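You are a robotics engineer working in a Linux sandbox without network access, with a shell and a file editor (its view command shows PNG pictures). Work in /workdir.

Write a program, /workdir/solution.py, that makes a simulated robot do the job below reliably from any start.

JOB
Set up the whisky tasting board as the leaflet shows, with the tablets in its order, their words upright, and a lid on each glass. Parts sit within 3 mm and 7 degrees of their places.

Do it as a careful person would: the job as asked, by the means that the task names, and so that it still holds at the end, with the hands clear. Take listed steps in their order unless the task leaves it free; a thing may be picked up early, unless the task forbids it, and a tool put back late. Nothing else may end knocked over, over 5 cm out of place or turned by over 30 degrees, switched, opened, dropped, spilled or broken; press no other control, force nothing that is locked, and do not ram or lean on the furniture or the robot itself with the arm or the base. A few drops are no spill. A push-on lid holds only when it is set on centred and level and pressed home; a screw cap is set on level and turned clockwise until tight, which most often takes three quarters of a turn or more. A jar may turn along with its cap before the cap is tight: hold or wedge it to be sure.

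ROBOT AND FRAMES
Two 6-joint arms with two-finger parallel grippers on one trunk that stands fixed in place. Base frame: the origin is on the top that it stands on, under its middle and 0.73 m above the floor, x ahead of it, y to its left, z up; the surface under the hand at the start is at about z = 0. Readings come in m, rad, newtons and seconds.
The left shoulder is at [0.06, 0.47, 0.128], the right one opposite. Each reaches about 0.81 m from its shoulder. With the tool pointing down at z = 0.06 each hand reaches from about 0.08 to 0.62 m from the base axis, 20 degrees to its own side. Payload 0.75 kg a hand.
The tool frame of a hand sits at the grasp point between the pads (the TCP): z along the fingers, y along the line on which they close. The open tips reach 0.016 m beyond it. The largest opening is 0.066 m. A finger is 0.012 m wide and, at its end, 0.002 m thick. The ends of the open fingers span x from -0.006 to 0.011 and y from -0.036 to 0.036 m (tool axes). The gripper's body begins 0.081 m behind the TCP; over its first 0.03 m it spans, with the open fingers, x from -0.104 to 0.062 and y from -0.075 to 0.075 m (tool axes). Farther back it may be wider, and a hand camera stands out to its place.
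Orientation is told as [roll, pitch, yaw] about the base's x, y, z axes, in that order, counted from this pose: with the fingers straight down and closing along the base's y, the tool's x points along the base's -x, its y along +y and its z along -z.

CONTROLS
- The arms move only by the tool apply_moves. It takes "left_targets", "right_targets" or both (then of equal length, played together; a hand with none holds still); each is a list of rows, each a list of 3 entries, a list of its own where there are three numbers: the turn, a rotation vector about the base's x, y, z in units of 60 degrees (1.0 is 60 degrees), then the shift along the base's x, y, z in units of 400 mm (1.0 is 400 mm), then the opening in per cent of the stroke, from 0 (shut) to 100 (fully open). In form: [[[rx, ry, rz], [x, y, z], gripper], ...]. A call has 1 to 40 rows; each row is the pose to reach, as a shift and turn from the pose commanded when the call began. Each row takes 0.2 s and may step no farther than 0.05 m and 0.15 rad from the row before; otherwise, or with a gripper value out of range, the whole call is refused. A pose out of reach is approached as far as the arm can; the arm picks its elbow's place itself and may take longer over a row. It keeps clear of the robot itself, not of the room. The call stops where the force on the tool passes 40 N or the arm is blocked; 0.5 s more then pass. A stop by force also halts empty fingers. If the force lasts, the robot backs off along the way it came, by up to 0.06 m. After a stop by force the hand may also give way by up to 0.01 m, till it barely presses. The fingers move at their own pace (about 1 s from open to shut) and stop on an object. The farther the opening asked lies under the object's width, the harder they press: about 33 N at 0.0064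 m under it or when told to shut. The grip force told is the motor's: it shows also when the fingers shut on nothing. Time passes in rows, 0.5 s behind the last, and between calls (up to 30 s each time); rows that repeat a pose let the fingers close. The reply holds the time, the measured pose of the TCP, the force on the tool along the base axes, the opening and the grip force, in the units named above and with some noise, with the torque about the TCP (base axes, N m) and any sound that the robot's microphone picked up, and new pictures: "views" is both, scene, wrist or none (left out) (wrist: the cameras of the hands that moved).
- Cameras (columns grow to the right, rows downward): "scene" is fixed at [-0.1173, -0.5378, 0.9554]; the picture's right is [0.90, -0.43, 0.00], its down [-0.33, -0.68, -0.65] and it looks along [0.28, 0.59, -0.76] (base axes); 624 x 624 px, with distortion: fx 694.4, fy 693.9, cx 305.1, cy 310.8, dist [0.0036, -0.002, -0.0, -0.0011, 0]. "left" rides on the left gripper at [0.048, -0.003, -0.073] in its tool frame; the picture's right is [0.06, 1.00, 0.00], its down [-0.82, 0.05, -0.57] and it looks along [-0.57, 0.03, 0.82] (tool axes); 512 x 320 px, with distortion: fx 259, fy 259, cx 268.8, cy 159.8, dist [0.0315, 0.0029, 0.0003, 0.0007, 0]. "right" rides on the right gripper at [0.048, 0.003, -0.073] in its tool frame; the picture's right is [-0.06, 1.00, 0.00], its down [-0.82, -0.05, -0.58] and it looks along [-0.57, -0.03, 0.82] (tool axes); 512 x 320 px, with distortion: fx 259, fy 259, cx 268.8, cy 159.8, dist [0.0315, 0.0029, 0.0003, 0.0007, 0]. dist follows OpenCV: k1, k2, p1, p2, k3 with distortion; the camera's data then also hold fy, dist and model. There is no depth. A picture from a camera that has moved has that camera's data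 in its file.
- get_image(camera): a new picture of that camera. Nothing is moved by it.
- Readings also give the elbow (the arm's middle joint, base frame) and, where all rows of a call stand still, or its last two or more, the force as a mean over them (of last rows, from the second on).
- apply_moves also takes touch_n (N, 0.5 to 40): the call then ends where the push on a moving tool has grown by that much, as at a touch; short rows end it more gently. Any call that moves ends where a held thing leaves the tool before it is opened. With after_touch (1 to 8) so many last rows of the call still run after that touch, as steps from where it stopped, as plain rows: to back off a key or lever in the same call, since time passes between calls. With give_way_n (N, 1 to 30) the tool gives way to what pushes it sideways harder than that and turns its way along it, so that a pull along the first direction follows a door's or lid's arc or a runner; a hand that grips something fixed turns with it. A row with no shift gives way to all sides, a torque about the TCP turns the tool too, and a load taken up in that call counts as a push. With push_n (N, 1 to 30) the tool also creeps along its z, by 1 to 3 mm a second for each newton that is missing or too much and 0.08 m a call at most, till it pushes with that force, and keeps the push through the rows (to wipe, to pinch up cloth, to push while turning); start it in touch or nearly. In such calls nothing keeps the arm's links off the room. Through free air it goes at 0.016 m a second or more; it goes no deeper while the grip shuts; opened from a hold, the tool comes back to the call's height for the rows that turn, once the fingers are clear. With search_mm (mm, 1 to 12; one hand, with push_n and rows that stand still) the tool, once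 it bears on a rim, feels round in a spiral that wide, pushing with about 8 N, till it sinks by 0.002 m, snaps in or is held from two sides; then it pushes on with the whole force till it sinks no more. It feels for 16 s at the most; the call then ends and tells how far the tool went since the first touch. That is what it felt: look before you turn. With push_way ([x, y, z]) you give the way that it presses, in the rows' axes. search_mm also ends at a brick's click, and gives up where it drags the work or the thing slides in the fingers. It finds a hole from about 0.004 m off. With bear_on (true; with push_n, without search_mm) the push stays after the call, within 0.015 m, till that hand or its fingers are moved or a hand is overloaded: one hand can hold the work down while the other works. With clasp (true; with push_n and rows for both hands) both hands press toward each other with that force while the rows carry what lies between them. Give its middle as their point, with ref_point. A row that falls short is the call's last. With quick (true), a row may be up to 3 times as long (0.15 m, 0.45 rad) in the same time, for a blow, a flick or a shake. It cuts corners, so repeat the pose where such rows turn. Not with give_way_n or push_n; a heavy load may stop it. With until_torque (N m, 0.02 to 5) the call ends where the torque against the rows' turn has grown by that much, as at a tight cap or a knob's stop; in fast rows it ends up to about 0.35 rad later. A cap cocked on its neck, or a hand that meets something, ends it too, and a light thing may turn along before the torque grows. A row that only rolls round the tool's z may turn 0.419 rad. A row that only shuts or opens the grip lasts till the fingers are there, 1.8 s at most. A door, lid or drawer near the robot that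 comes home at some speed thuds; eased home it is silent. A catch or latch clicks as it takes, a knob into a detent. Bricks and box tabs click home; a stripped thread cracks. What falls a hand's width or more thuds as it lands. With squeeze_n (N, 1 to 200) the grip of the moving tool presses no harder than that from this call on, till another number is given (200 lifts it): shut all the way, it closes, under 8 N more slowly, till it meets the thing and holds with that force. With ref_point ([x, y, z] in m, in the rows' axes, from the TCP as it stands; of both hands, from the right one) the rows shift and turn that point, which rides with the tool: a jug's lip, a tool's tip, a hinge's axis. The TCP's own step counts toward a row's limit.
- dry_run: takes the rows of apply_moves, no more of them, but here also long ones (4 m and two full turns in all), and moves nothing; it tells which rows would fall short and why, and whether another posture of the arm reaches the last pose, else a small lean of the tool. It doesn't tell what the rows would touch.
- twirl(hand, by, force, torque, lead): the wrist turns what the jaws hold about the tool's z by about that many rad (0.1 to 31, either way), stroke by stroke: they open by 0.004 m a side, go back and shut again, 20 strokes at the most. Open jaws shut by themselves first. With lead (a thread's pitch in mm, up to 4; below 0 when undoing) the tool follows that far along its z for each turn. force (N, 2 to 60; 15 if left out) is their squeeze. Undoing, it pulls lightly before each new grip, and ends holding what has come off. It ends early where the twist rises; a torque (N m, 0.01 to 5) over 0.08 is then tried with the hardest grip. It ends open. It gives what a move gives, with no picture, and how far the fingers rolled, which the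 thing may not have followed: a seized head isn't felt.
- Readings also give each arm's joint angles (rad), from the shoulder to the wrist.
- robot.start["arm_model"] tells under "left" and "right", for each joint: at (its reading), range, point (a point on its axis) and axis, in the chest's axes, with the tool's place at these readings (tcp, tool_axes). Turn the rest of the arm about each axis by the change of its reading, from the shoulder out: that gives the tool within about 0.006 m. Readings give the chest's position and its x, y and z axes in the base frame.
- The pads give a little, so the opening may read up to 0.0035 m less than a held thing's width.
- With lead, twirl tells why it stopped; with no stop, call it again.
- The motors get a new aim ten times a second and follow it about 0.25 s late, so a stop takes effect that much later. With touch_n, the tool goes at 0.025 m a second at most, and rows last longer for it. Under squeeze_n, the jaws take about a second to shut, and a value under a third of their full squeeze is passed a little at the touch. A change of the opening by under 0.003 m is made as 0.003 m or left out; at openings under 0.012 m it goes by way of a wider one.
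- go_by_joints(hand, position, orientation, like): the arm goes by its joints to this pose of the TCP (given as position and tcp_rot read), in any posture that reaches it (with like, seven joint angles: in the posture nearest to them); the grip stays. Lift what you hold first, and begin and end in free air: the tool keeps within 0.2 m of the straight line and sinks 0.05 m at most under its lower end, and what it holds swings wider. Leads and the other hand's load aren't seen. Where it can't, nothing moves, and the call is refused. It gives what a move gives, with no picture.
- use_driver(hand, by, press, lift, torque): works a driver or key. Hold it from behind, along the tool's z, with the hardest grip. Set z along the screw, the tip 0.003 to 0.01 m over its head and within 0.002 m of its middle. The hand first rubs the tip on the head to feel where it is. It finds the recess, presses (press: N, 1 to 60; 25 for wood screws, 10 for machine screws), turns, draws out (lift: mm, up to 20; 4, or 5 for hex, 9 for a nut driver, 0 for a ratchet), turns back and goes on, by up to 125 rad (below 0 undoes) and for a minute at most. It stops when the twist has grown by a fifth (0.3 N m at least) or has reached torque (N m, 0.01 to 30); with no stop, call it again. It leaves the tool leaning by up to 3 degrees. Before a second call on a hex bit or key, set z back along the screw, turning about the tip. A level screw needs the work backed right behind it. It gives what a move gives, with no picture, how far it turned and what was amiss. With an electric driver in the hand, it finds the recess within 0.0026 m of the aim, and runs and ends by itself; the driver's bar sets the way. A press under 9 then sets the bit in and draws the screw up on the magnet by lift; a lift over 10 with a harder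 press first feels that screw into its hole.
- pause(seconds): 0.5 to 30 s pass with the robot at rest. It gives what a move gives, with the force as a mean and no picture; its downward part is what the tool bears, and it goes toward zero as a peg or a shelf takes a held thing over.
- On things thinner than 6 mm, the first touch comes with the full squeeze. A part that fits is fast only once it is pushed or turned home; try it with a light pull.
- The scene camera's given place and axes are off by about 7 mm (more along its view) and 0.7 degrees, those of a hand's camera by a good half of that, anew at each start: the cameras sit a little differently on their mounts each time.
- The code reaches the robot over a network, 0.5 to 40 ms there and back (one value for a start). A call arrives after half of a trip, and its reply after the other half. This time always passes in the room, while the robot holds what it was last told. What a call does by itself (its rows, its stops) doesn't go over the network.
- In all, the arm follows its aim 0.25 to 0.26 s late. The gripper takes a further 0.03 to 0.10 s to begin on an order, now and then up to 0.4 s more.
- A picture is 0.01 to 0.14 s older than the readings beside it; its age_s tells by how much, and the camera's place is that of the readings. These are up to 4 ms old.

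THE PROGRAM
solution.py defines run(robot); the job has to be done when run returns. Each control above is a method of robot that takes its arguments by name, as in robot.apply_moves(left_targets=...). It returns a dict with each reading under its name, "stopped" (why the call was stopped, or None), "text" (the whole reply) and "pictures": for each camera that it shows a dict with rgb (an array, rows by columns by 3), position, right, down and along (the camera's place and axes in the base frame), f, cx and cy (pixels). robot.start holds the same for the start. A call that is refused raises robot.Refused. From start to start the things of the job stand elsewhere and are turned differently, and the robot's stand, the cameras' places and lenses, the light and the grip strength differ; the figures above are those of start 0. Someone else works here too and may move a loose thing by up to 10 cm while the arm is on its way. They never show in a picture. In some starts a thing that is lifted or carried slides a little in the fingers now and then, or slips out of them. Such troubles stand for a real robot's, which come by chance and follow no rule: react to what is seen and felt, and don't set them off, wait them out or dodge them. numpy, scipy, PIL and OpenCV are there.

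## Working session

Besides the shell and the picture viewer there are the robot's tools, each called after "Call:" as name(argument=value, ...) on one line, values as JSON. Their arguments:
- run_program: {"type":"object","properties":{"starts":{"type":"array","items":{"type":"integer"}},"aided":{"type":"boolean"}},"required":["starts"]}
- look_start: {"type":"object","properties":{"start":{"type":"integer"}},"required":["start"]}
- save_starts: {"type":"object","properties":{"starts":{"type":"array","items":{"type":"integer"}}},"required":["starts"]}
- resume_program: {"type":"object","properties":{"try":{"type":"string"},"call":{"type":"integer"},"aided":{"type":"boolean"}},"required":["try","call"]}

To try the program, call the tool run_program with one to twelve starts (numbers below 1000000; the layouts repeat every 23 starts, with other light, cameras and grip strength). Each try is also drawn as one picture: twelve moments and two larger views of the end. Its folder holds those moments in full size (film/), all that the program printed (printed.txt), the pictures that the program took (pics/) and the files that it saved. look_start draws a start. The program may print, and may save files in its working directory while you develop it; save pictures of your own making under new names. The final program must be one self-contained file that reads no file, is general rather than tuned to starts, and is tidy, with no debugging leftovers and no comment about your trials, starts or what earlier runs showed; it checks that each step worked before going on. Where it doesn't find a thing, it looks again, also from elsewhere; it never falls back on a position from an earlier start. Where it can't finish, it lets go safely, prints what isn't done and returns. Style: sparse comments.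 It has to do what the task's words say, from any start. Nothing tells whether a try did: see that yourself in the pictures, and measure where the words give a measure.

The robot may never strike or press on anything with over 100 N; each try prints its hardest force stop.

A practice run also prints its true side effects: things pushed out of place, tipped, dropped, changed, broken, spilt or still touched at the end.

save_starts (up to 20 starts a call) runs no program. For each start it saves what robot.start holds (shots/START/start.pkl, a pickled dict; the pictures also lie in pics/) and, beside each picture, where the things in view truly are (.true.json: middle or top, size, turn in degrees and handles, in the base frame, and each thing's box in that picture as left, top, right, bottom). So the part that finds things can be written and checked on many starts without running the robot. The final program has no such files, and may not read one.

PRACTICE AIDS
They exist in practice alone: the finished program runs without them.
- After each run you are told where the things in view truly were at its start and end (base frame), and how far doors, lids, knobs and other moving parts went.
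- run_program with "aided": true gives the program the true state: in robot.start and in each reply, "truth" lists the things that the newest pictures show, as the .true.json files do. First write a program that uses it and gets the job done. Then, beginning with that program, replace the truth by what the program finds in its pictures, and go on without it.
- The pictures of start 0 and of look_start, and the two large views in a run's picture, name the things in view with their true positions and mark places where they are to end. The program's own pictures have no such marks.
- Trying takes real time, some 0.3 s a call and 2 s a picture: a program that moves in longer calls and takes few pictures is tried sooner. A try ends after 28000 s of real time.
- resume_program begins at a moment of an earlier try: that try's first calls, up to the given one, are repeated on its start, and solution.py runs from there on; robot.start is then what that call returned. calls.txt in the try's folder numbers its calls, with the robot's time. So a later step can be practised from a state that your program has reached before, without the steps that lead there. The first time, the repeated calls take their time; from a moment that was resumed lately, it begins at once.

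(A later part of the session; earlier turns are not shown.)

View /workdir/tmp/a.png

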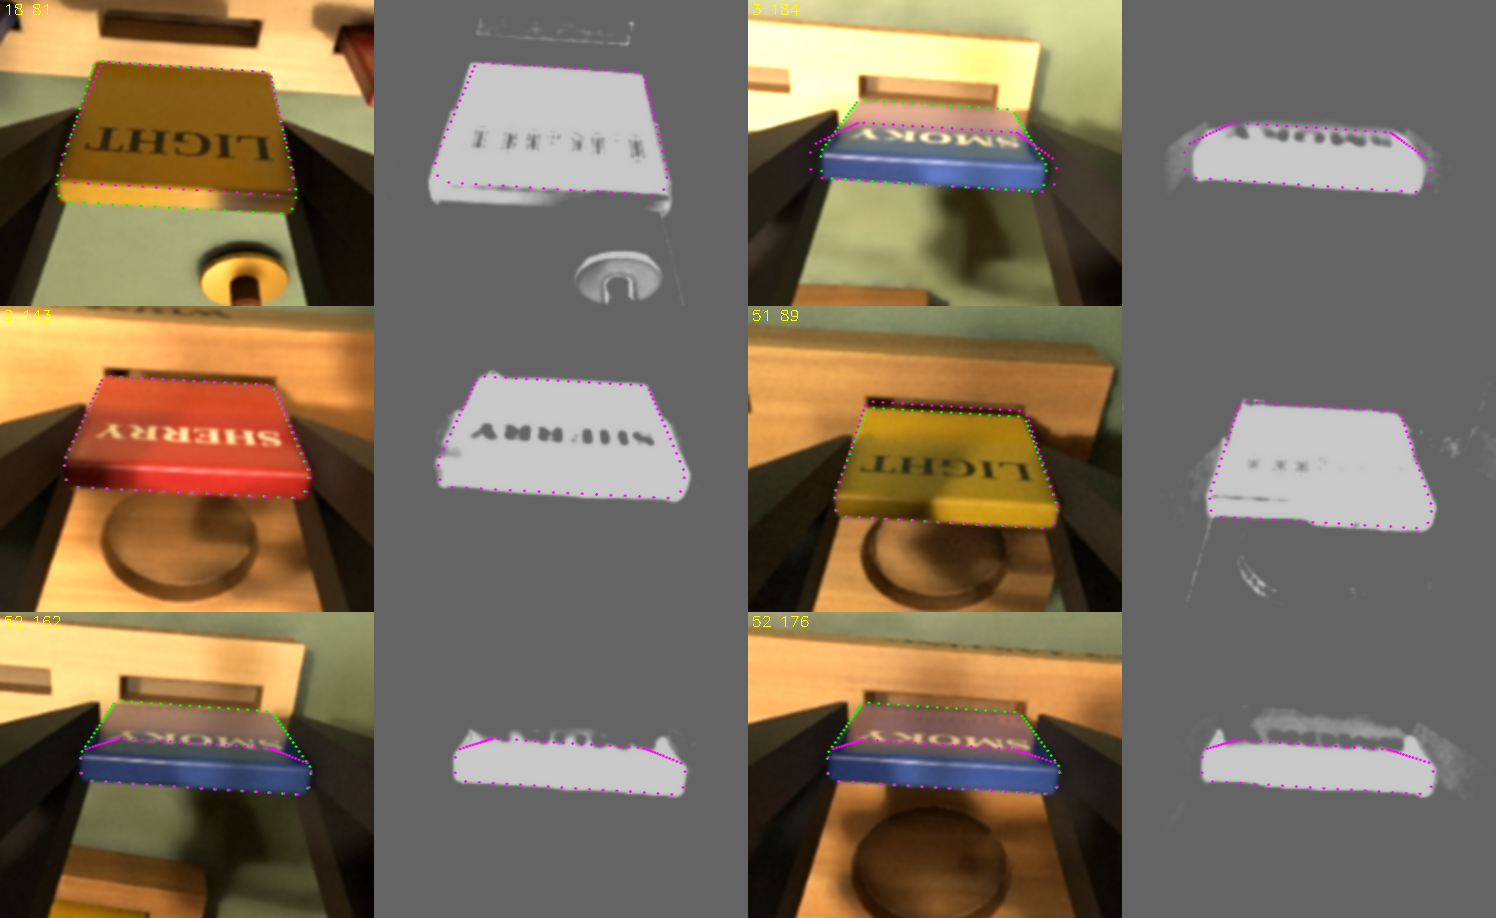

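```bash
cd /workdir && ls -la . src dev tmp | head -120 && wc -l src/*.py
```

```text
.:
total 136
drwxr-xr-x 11 agent agent  4096 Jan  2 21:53 .
drwxr-xr-x 22 root  root   4096 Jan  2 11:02 ..
drwxr-xr-x  2 agent agent  4096 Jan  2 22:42 dev
drwxr-xr-x  2 agent agent  4096 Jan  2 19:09 exp
drwxr-xr-x  2 agent agent  4096 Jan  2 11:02 pics
drwxr-xr-x 40 agent agent  4096 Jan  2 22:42 runs
drwxr-xr-x 25 agent agent  4096 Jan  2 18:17 shots
-rw-r--r--  1 agent agent 86614 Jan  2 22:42 solution.py
drwxr-xr-x  2 agent agent  4096 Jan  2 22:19 src
drwxr-xr-x  2 agent agent  4096 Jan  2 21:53 src_v1
drwxr-xr-x  3 agent agent  4096 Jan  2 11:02 start0
drwxr-xr-x  2 agent agent  4096 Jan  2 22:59 tmp

dev:
total 36
drwxr-xr-x  2 agent agent 4096 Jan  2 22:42 .
drwxr-xr-x 11 agent agent 4096 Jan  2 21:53 ..
-rw-r--r--  1 agent agent  838 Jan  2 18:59 build.py
-rw-r--r--  1 agent agent  688 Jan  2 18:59 fake.py
-rw-r--r--  1 agent agent 1693 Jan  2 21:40 joints.py
-rw-r--r--  1 agent agent 3773 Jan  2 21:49 lib.py
-rw-r--r--  1 agent agent 1293 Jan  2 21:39 show.py
-rw-r--r--  1 agent agent 1244 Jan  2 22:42 sum.py
-rw-r--r--  1 agent agent 1922 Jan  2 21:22 wrap.py

src:
total 116
drwxr-xr-x  2 agent agent  4096 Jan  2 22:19 .
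drwxr-xr-x 11 agent agent  4096 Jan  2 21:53 ..
-rw-r--r--  1 agent agent  2456 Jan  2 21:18 a_geom.py
-rw-r--r--  1 agent agent  9031 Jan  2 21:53 b_arm.py
-rw-r--r--  1 agent agent  7717 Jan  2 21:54 c_space.py
-rw-r--r--  1 agent agent 14998 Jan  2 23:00 d_view.py
-rw-r--r--  1 agent agent  5826 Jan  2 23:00 e_shapes.py
-rw-r--r--  1 agent agent  6603 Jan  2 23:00 f_calib.py
-rw-r--r--  1 agent agent 10401 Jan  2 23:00 g_scene.py
-rw-r--r--  1 agent agent  4582 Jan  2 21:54 h_motion.py
-rw-r--r--  1 agent agent  3362 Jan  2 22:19 i_plan.py
-rw-r--r--  1 agent agent  4943 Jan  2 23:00 j_lookout.py
-rw-r--r--  1 agent agent 11197 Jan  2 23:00 k_handling.py
-rw-r--r--  1 agent agent  5819 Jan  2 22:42 l_job.py

tmp:
total 74012
drwxr-xr-x  2 agent agent     4096 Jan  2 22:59 .
drwxr-xr-x 11 agent agent     4096 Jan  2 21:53 ..
-rw-r--r--  1 agent agent 52442570 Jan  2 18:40 V7.pkl
-rw-r--r--  1 agent agent   841092 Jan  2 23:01 a.png
-rw-r--r--  1 agent agent   480764 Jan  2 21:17 b.png
-rw-r--r--  1 agent agent  1861654 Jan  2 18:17 c.png
-rw-r--r--  1 agent agent   132213 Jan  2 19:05 c1.pkl
-rw-r--r--  1 agent agent     1042 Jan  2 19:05 c1.py
-rw-r--r--  1 agent agent     1651 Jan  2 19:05 c2.py
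-rw-r--r--  1 agent agent     3373 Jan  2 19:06 c3.py
-rw-r--r--  1 agent agent     2659 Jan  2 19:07 c4.py
-rw-r--r--  1 agent agent     1437 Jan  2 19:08 c5.py
-rw-r--r--  1 agent agent     9853 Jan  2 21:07 cal.pkl
-rw-r--r--  1 agent agent  3312855 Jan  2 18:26 cal1.pkl
-rw-r--r--  1 agent agent     1381 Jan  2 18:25 cal1.py
-rw-r--r--  1 agent agent  3220190 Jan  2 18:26 cal2.pkl
-rw-r--r--  1 agent agent     2861 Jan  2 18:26 cal2.py
-rw-r--r--  1 agent agent     3824 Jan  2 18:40 cal3.py
-rw-r--r--  1 agent agent      547 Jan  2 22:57 f1.py
-rw-r--r--  1 agent agent     1431 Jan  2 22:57 f2.py
-rw-r--r--  1 agent agent      695 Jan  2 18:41 fing.py
-rw-r--r--  1 agent agent     2698 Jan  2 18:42 fing2.py
-rw-r--r--  1 agent agent      916 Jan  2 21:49 g1.py
-rw-r--r--  1 agent agent     1158 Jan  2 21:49 g2.py
-rw-r--r--  1 agent agent     1043 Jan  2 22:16 h1.py
-rw-r--r--  1 agent agent      788 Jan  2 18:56 hand.py
-rw-r--r--  1 agent agent      909 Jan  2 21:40 j1.py
-rw-r--r--  1 agent agent     1212 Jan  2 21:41 j2.py
-rw-r--r--  1 agent agent      711 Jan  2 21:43 j3.py
-rw-r--r--  1 agent agent      406 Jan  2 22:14 j4.py
-rw-r--r--  1 agent agent      850 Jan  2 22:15 j5.py
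-rw-r--r--  1 agent agent      444 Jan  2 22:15 j6.py
-rw-r--r--  1 agent agent     1079 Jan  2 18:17 lay.py
-rw-r--r--  1 agent agent  3454166 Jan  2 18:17 m0.png
-rw-r--r--  1 agent agent  3430418 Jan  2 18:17 m1.png
-rw-r--r--  1 agent agent  3490746 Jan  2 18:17 m2.png
-rw-r--r--  1 agent agent  2894041 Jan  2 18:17 m3.png
-rw-r--r--  1 agent agent      772 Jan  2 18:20 mo.py
-rw-r--r--  1 agent agent      519 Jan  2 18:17 mont.py
-rw-r--r--  1 agent agent      448 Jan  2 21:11 o.py
-rw-r--r--  1 agent agent     2464 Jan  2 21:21 p1.py
-rw-r--r--  1 agent agent      927 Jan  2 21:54 p2.py
-rw-r--r--  1 agent agent      911 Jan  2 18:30 plot.py
-rw-r--r--  1 agent agent      370 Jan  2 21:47 q.py
-rw-r--r--  1 agent agent      944 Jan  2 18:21 rect.py
-rw-r--r--  1 agent agent      688 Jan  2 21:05 s1.py
-rw-r--r--  1 agent agent     1403 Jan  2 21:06 s2.py
-rw-r--r--  1 agent agent     1766 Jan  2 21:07 s3.py
-rw-r--r--  1 agent agent     1081 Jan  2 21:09 s4.py
-rw-r--r--  1 agent agent      319 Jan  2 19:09 t.py
-rw-r--r--  1 agent agent     1259 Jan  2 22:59 t1.py
-rw-r--r--  1 agent agent      533 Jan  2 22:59 t2.py
-rw-r--r--  1 agent agent      777 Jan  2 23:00 t3.py
-rw-r--r--  1 agent agent      657 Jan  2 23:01 t4.py
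-rw-r--r--  1 agent agent     1357 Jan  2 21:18 t5.py
-rw-r--r--  1 agent agent      895 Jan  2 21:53 t6.py
-rw-r--r--  1 agent agent      537 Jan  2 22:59 tabs.py
-rw-r--r--  1 agent agent      678 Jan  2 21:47 w1.py
  101 src/a_geom.py
  177 src/b_arm.py
  161 src/c_space.py
  278 src/d_view.py
  134 src/e_shapes.py
  136 src/f_calib.py
  216 src/g_scene.py
  101 src/h_motion.py
   69 src/i_plan.py
   96 src/j_lookout.py
  210 src/k_handling.py
  110 src/l_job.py
 1789 total
```

```bash
cd /workdir && cat src/a_geom.py src/b_arm.py src/c_space.py
```

```text
"""Sets up the whisky tasting board: tablets, glasses, lids and jug, in the leaflet's order."""
import copy
from collections import namedtuple
from itertools import permutations

import cv2
import numpy as np
from scipy.interpolate import BSpline, make_interp_spline
from scipy.optimize import least_squares
from scipy.spatial.transform import Rotation

MM = 1e-3
DEG = np.pi / 180
X, Y, Z = np.eye(3)
TOOL_DOWN = np.diag([-1.0, 1.0, -1.0])


class Trouble(Exception):
    """A step did not work out."""


# ---------------------------------------------------------------- geometry

def turn(axis, angle):
    angle = np.asarray(angle, float)
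    i, j = (axis + 1) % 3, (axis + 2) % 3
    R = np.zeros(angle.shape + (3, 3))
    R[..., axis, axis] = 1
    R[..., i, i] = R[..., j, j] = np.cos(angle)
    R[..., j, i] = np.sin(angle)
    R[..., i, j] = -np.sin(angle)
    return R


def frame(R=np.eye(3), p=np.zeros(3)):
    R, p = np.asarray(R, float), np.asarray(p, float)
    T = np.zeros(np.broadcast_shapes(R.shape[:-2], p.shape[:-1]) + (4, 4))
    T[..., :3, :3], T[..., :3, 3], T[..., 3, 3] = R, p, 1
    return T


def shift(p):
    return frame(p=p)


def upright(x, y, z=0.0, yaw=0.0):
    return frame(turn(2, yaw), [x, y, z])


def twist(v):
    """Pose from a rotation vector and a shift."""
    return frame(Rotation.from_rotvec(v[..., :3]).as_matrix(), v[..., 3:])


def untwist(T):
    return np.concatenate([Rotation.from_matrix(T[..., :3, :3]).as_rotvec(), T[..., :3, 3]], -1)


inverse = np.linalg.inv
norm = np.linalg.norm


def carry(T, points):
    return points @ np.swapaxes(T[..., :3, :3], -1, -2) + T[..., None, :3, 3]


def unit(v):
    return v / (norm(v, axis=-1, keepdims=True) + 1e-12)


def wrap(angle):
    return (angle + np.pi) % (2 * np.pi) - np.pi


def yaw_of(T):
    return np.arctan2(T[1, 0], T[0, 0])


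def tilt_of(T):
    return np.arccos(np.clip(T[2, 2], -1, 1))


def gap(A, B):
    return norm(A[:2, 3] - B[:2, 3])


def tool_pose(state):
    """A state is x, y, z, yaw, pitch and roll of the tool."""
    s = np.asarray(state, float)
    return frame(turn(2, s[..., 3]) @ turn(1, s[..., 4]) @ turn(0, s[..., 5]) @ TOOL_DOWN, s[..., :3])


def circle(radius, z, count=48):
    a = np.arange(count) * 2 * np.pi / count
    return np.stack([radius * np.cos(a), radius * np.sin(a), np.full(count, float(z))], 1)


def grid(*axes):
    return np.stack(np.meshgrid(*axes, indexing="ij"), -1).reshape(-1, len(axes))


# ---------------------------------------------------------------- the arms

KINK = 0.196
WRIST_TO_TOOL = np.array([[0.0, 0, 1], [0, 1, 0], [-1, 0, 0]])
JOINT_LOW = np.array([-170, -95, 30, -150, 12, -165]) * DEG
JOINT_HIGH = np.array([170, 66, 170, 150, 121, 165]) * DEG
FULL_OPENING = 66 * MM
DEAD_BAND = np.array([0.13, 0.9, 0.4, 0.2, 0.25, 0.2]) * DEG
SAG = np.array([0, -0.65, 0, 0, -0.5, 0]) * DEG
LIGHT_JOINTS = [0, 3, 4, 5]


class Arm:
    """Kinematics and motion of one arm. Poses are true ones: the readings plus the calibration."""

    def __init__(self, robot, name):
        self.robot, self.name = robot, name
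        model = robot.start["arm_model"][name]
        points = np.array(model["point"] + [model["tcp"]])
        self.shoulder = points[1] + robot.start["chest position"]
        self.upper, self.fore, self.hand = (norm(points[a] - points[b]) for a, b in ((1, 3), (3, 5), (5, 7)))
        self.seat, self.offsets, self.sense = np.eye(4), np.zeros(6), np.zeros(6)
        self.opening = FULL_OPENING
        foot = upright(*self.shoulder[:2])
        self.base = [Solid(foot, 0, 0.02, 0.105), Solid(foot, 0, 0.15, 0.072)]
        self.read(robot.start)
        self.command = self.forward(self.joints)
        picture = robot.start["pictures"][name]
        self.given_mount = inverse(self.command) @ camera_pose(picture)
        self.mount = self.given_mount

    def links(self, q):
        waist = turn(2, q[..., 0])
        elbow = self.shoulder + self.upper * (waist @ turn(1, q[..., 1] + KINK))[..., 2]
        corner = self.shoulder + self.upper * np.cos(KINK) * (waist @ turn(1, q[..., 1]))[..., 2]
        return corner, elbow, waist @ turn(1, q[..., 1] + q[..., 2] - np.pi / 2)

    def forward(self, q):
        _, elbow, fore = self.links(q)
        R = fore @ turn(0, q[..., 3]) @ turn(1, q[..., 4]) @ turn(0, q[..., 5]) @ WRIST_TO_TOOL
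        return frame(R, elbow + self.fore * fore[..., 0] + self.hand * R[..., 2])

    def solve(self, T):
        d = T[..., :3, 3] - self.hand * T[..., :3, 2] - self.shoulder
        a, b, c = self.upper, self.fore, norm(d, axis=-1)
        q = np.zeros(d.shape[:-1] + (6,))
        q[..., 0] = np.arctan2(d[..., 1], d[..., 0])
        lift = np.arccos(np.clip((a * a + c * c - b * b) / (2 * a * c), -1, 1))
        q[..., 1] = np.arccos(d[..., 2] / c) - lift - KINK
        q[..., 2] = np.pi + KINK - np.arccos(np.clip((a * a + b * b - c * c) / (2 * a * b), -1, 1))
        R = np.swapaxes(self.links(q)[2], -1, -2) @ T[..., :3, :3] @ WRIST_TO_TOOL.T
        q[..., 3] = np.arctan2(R[..., 1, 0], -R[..., 2, 0])
        q[..., 4] = np.arccos(np.clip(R[..., 0, 0], -1, 1))
        q[..., 5] = np.arctan2(R[..., 0, 1], R[..., 0, 2])
        return q

    def read(self, reply):
        roll, pitch, yaw = reply[self.name + "_tcp_rot"]
        self.joints = self.solve(tool_pose([*reply[self.name + "_position"], yaw, pitch, roll]))
        self.width = reply[self.name + "_gripper_width"]
        self.force = np.array(reply[self.name + "_contact_force"])

    def true_pose(self, joints):
        return self.seat @ self.forward(joints + self.offsets)

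    def joints_for(self, T):
        return self.solve(inverse(self.seat) @ T) - self.offsets

    def true_links(self, joints):
        """The shoulder, the back corner of the upper arm, the elbow and the wrist."""
        corner, elbow, fore = self.links(joints + self.offsets)
        spots = np.broadcast_arrays(self.shoulder, corner, elbow, elbow + self.fore * fore[..., 0])
        return carry(self.seat, np.stack(spots, -2))

    @property
    def pose(self):
        return self.true_pose(self.joints)

    @property
    def state(self):
        return self.state_of(self.pose)

    def state_of(self, T):
        R = T[..., :3, :3] @ TOOL_DOWN
        q = self.solve(T)
        yaw = np.arctan2(R[..., 1, 0], R[..., 0, 0])
        natural = q[..., 0] - q[..., 5]
        angles = [natural + wrap(yaw - natural), -np.arcsin(R[..., 2, 0]), np.arctan2(R[..., 2, 1], R[..., 2, 2])]
        return np.concatenate([T[..., :3, 3], np.stack(angles, -1)], -1)

    def send(self, commands, **options):
        """Plays commanded poses as rows; returns why the call was stopped, if it was."""
        steps, last = [], self.command
        for T in commands:
            rotation, move = Rotation.from_matrix(T[:3, :3] @ last[:3, :3].T).as_rotvec(), T[:3, 3] - last[:3, 3]
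            count = int(max(norm(rotation) / 0.14, norm(move) / 0.045)) + 1
            for k in np.arange(1, count + 1) / count:
                steps.append(frame(Rotation.from_rotvec(rotation * k).as_matrix() @ last[:3, :3], last[:3, 3] + move * k))
            last = T
        for first in range(0, len(steps), 40):
            part = np.array(steps[first:first + 40])
            turns = Rotation.from_matrix(part[:, :3, :3] @ self.command[:3, :3].T).as_rotvec() / (60 * DEG)
            shifts = (part[:, :3, 3] - self.command[:3, 3]) / 0.4
            grip = float(np.clip(100 * self.opening / FULL_OPENING, 0, 100))
            rows = [[r.round(7).tolist(), s.round(7).tolist(), grip] for r, s in zip(turns, shifts)]
            self.reply = reply = self.robot.apply_moves(**{self.name + "_targets": rows}, **options)
            self.read(reply)
            if reply["stopped"]:
                note("STOPPED", self.name, reply["stopped"])
                self.command = self.forward(self.joints)
                return reply["stopped"]
            self.command = part[-1]
        return None

    def glide(self, poses, **options):
        """Passes through true poses, leading each joint by what its weight and friction hold back."""
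        path = self.joints_for(np.array(poses))
        last, lead, commands = self.joints, self.solve(self.command) - self.joints, []
        for q in path:
            move = np.clip((q - last) / (0.25 * DEG), -1, 1)
            wanted = SAG + DEAD_BAND * np.sign(move)
            lead = lead + 0.7 * abs(move) * (wanted - lead)
            self.sense = self.sense + 0.7 * abs(move) * (np.sign(move) - self.sense)
            commands.append(self.forward(q + lead))
            last = q
        return self.send(commands, **options)

    def follow(self, states, room, pace):
        """Follows a way, slowly at its ends and where there is little room."""
        changes = np.diff(states, axis=0)
        steps = norm(changes * STRIDE, axis=1)
        done = np.cumsum(steps) - steps / 2
        speed = np.minimum(np.clip(room[1:], 8 * MM, pace), 4 * MM + 0.45 * np.minimum(done, steps.sum() - done))
        rows = np.r_[0, np.cumsum(np.maximum(steps / speed, norm(changes[:, 3:], axis=1) / 0.12) + 1e-6)]
        at = np.linspace(0, rows[-1], int(rows[-1]) + 2)[1:]
        return self.glide(tool_pose(np.stack([np.interp(at, rows, column) for column in states.T], 1)))

    def steer(self, point, way, ahead, aside, spin=0.0):
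        """Moves a point of the hand a little. What goes aside is left to the waist and the wrist, which stick least."""
        slopes = untwist(shift(-point) @ self.true_pose(self.joints + 1e-4 * np.eye(6)) @ inverse(self.pose) @ shift(point)).T / 1e-4
        weights = np.diag([1 / DEG, 1 / DEG, 10 / DEG, 20 / MM, 20 / MM, 20 / MM])
        weights[3:, 3:] -= 19.5 / MM * np.outer(way, way)
        change = np.linalg.lstsq(slopes, np.r_[0, 0, 0, way * ahead], 1e-3)[0]
        change[LIGHT_JOINTS] += np.linalg.lstsq(weights @ slopes[:, LIGHT_JOINTS], weights @ np.r_[0, 0, spin, aside], None)[0]
        sense = np.where(abs(change) > 0.015 * DEG, np.sign(change), self.sense)
        change, self.sense = change + 0.45 * DEAD_BAND * (sense - self.sense), sense
        return self.send([self.forward(self.solve(self.command) + change)])

    def slide(self, goal, step=5 * MM, **options):
        """Goes straight to a pose nearby."""
        start = self.pose
        rotation, move = Rotation.from_matrix(goal[:3, :3] @ start[:3, :3].T).as_rotvec(), goal[:3, 3] - start[:3, 3]
        count = int(max(norm(move) / step, norm(rotation) / 0.05)) + 1
        shares = np.arange(1, count + 1)[:, None] / count
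        turns = Rotation.from_rotvec(rotation * shares).as_matrix()
        return self.glide(frame(turns @ start[:3, :3], start[:3, 3] + move * shares), **options)

    def grip(self, opening, **options):
        self.opening = opening
        return self.send([self.command], **options)

    def look(self):
        self.send([self.command], views="wrist")
        return View(self, self.reply["pictures"][self.name])

    def solids(self):
        """What the other arm has to keep clear of."""
        shoulder, corner, elbow, wrist = self.true_links(self.joints)
        hand = Solid(self.pose @ shift([-0.025, 0, 0]), -0.16, 0.02, 0.06, (0.03, 0.02))
        return self.base + [rod(shoulder, corner, 0.05), rod(elbow, wrist, 0.05), hand]


def camera_pose(picture):
    axes = np.array([picture["right"], picture["down"], picture["along"]]).T
    return frame(Rotation.from_matrix(axes).as_matrix(), picture["position"])




# ---------------------------------------------------------------- free space

class Solid:
    """A box with rounded upright edges; without flat sides it is a cylinder."""

    def __init__(self, pose, low, high, radius=0.0, half=(0.0, 0.0)):
        self.pose, self.low, self.high, self.radius, self.half = pose, low, high, radius, half
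        self.back = inverse(pose).astype(np.float32)
        ends = [(-h - radius, h + radius) for h in half]
        corners = carry(pose, grid(*ends, (low, high)))
        self.bounds = corners.min(0), corners.max(0)

    def moved(self, T):
        return Solid(T @ self.pose, self.low, self.high, self.radius, self.half)

    def corners(self):
        rim = circle(self.radius, 0, 12)[:, None] + grid(*[(-h, h) for h in self.half], (self.low, self.high))
        return carry(self.pose, rim.reshape(-1, 3))

    def distance(self, points):
        x, y, z = self.back[:3, :3] @ points.T + self.back[:3, 3:]
        x, y = abs(x) - self.half[0], abs(y) - self.half[1]
        side = np.sqrt(np.maximum(x, 0) ** 2 + np.maximum(y, 0) ** 2) + np.minimum(np.maximum(x, y), 0) - self.radius
        end = np.maximum(self.low - z, z - self.high)
        return np.sqrt(np.maximum(side, 0) ** 2 + np.maximum(end, 0) ** 2) + np.minimum(np.maximum(side, end), 0)


def block(low, high):
    low, high = np.array(low, float), np.array(high, float)
    middle = (low + high) / 2
    return Solid(upright(*middle[:2]), low[2], high[2], half=(high - middle)[:2])


def rod(a, b, radius):
    z = unit(b - a)
    x = unit(np.cross(z, X if abs(z[0]) < 0.9 else Y))
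    return Solid(frame(np.stack([x, np.cross(z, x), z], 1), a), -radius, norm(b - a) + radius, radius)


def beads(first, last, count):
    """A row of balls, each as x, y, z and radius, from millimetres."""
    return np.linspace(first, last, count) * MM


FINGER_BALLS = np.vstack([
    beads((0, 1, 13, 2.8), (-22, 8, -48, 8), 7),
    beads((7, 1, 13, 2.8), (24, 24, -58, 12), 8),
    beads((26, 10, -64, 13), (-16, 18, -68, 15), 3),
])
BODY_BALLS = np.vstack([
    beads((12, -58, -97, 19), (12, 58, -97, 19), 6),
    beads((-14, -58, -97, 19), (-14, 58, -97, 19), 6),
    beads((48, -5, -76, 17), (48, 5, -88, 17), 2),
    beads((-50, 0, -112, 26), (-85, -6, -108, 28), 2),
    beads((-85, 6, -108, 28), (-85, 0, -135, 28), 2),
    beads((0, 0, -125, 40), (0, 0, -186, 42), 3),
])
LINK_SHARES = np.array([[0.5, 0.5, 0, 0], [0, 1, 0, 0]] + [[0, 0, 1 - k, k] for k in (0, 0.2, 0.4, 0.6, 0.8)])
LINK_RADII = np.array([35, 60, 40, 38, 38, 42, 42]) * MM
REACH_OUT = 50 * MM


def hand_balls(opening):
    finger = FINGER_BALLS + [0, opening / 2, 0, 0]
    return np.vstack([finger, finger * [1, -1, 1, 1], BODY_BALLS])


def ball_gaps(solids, centres, radii):
    """The free distance round each set of balls, up to REACH_OUT."""
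    points = centres.reshape(-1, 3).astype(np.float32)
    radii = np.broadcast_to(radii, centres.shape[:-1]).ravel().astype(np.float32)
    gaps = np.full(len(points), REACH_OUT, np.float32)
    reach = radii + np.float32(REACH_OUT)
    low, high = np.ascontiguousarray(points.T - reach), np.ascontiguousarray(points.T + reach)
    for solid in solids:
        (x0, y0, z0), (x1, y1, z1) = np.float32(solid.bounds)
        near = np.flatnonzero((low[2] < z1) & (low[0] < x1) & (low[1] < y1) & (high[0] > x0) & (high[1] > y0) & (high[2] > z0))
        if len(near):
            gaps[near] = np.minimum(gaps[near], solid.distance(points[near]) - radii[near])
    return gaps.reshape(centres.shape[:-1]).min(-1)


class Space:
    """Where one arm may be, with a given opening and load, among the given solids."""

    def __init__(self, arm, solids, opening, load=None):
        self.arm, self.solids = arm, solids
        self.balls = hand_balls(opening) if load is None else np.vstack([hand_balls(opening), load])

    def room(self, states):
        """Clearance of each state; it is negative where the joints can't reach."""
        states = np.asarray(states, float)
        flat = states.reshape(-1, 6)
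        arm, T = self.arm, tool_pose(flat)
        q = arm.joints_for(T)
        q[:, 5] = q[:, 0] - flat[:, 3] + wrap(q[:, 5] - q[:, 0] + flat[:, 3])
        slack = np.minimum(q - JOINT_LOW, JOINT_HIGH - q).min(-1) - 2 * DEG
        room = np.minimum(slack * 0.3 + 8 * MM, REACH_OUT)
        room[slack < 0] = slack[slack < 0] * 0.3 - 20 * MM
        ok = slack >= 0
        if ok.any():
            hand = ball_gaps(self.solids + arm.base, carry(T[ok], self.balls[:, :3]), self.balls[:, 3])
            links = ball_gaps(self.solids, LINK_SHARES @ arm.true_links(q[ok]), LINK_RADII)
            room[ok] = np.minimum(room[ok], np.minimum(hand, links))
        return room.reshape(states.shape[:-1])

    def polar(self, states):
        d = states[..., :2] - self.arm.shoulder[:2]
        return np.concatenate([np.stack([norm(d, axis=-1), np.arctan2(d[..., 1], d[..., 0])], -1), states[..., 2:]], -1)

    def unpolar(self, s):
        xy = self.arm.shoulder[:2] + s[..., :1] * np.stack([np.cos(s[..., 1]), np.sin(s[..., 1])], -1)
        return np.concatenate([xy, s[..., 2:]], -1)

    def route(self, start, goal, cruise=0.0, steady=False):
        """A smooth way between two states as (states, clearances), or None.

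        It keeps the tool above cruise where it can; if steady, the pitch changes no more than it must.
        """
        rng = np.random.default_rng(0)
        a, b = self.polar(start), self.polar(goal)
        ends = self.room([start, goal])
        far = norm(goal[:3] - start[:3])
        share = np.array([0, 0, 0.15, 0.5, 0.85, 1, 1])[:, None]
        mean = a + share * (b - a)
        mean[1:-1, 2] = np.maximum(mean[1:-1, 2], min(max(a[2], b[2], cruise), min(a[2], b[2]) + far))
        spread = np.array([0.03, 0.08, 0.05, 0.2, 0.03 if steady else 0.15, 0]) * np.array([0, 0.5, 1, 1.3, 1, 0.5, 0])[:, None]
        count = int(np.clip(20 + far / 0.015 + abs(b[3] - a[3]) / 0.2, 24, 56))
        best = np.inf, None, None
        for attempt in range(14):
            scale = np.array([0.3, 0.6, 1.0, 1.6])[np.arange(48) % 4, None, None] * (0.5 if best[1] is not None else 1)
            knots = mean + spread * scale * rng.normal(size=(48, 7, 6))
            knots[0] = mean
            ways = self.unpolar(spline(count) @ knots)
            room = self.room(ways)
            steps = norm(np.diff(ways, axis=1) * STRIDE, axis=-1)
            out = [norm((ways - end) * STRIDE, axis=-1) for end in (start, goal)]
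            needed = np.minimum(np.minimum(ends[0] - 1.5 * MM + 0.08 * out[0], ends[1] - 1.5 * MM + 0.08 * out[1]), 10 * MM)
            wanted = np.minimum(np.minimum(ends[0] + 0.5 * out[0], ends[1] + 0.5 * out[1]), 35 * MM)
            level = np.minimum(cruise, np.minimum(*(end[2] + 2 * norm(ways[..., :2] - end[:2], axis=-1) for end in (start, goal))))
            lack = np.maximum(needed - room, 0).max(1)
            cost = (steps.sum(1) + 40 * np.maximum(wanted - room, 0).mean(1) + 5 * np.maximum(wanted - room, 0).max(1)
                    + 10 * np.maximum(level - ways[..., 2], 0).mean(1) + (lack > 0) * (2 + 50 * lack))
            i = cost.argmin()
            mean = knots[i]
            if lack[i] == 0:
                gain, best = best[0] - cost[i], (cost[i], ways[i], room[i])
                if gain < 0.02 or cost[i] < 1.1 * steps[i].sum():
                    break
        return None if best[1] is None else best[1:]


STRIDE = np.array([1, 1, 1, 0.08, 0.15, 0.15])


def spline(count, knots=7):
    """Weights that turn knots into a smooth line from the first to the last."""
    ticks = np.r_[0, 0, np.linspace(0, 1, knots - 1), 1, 1]
    return BSpline(ticks, np.eye(knots), 2)(np.linspace(0, 1, count))
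```

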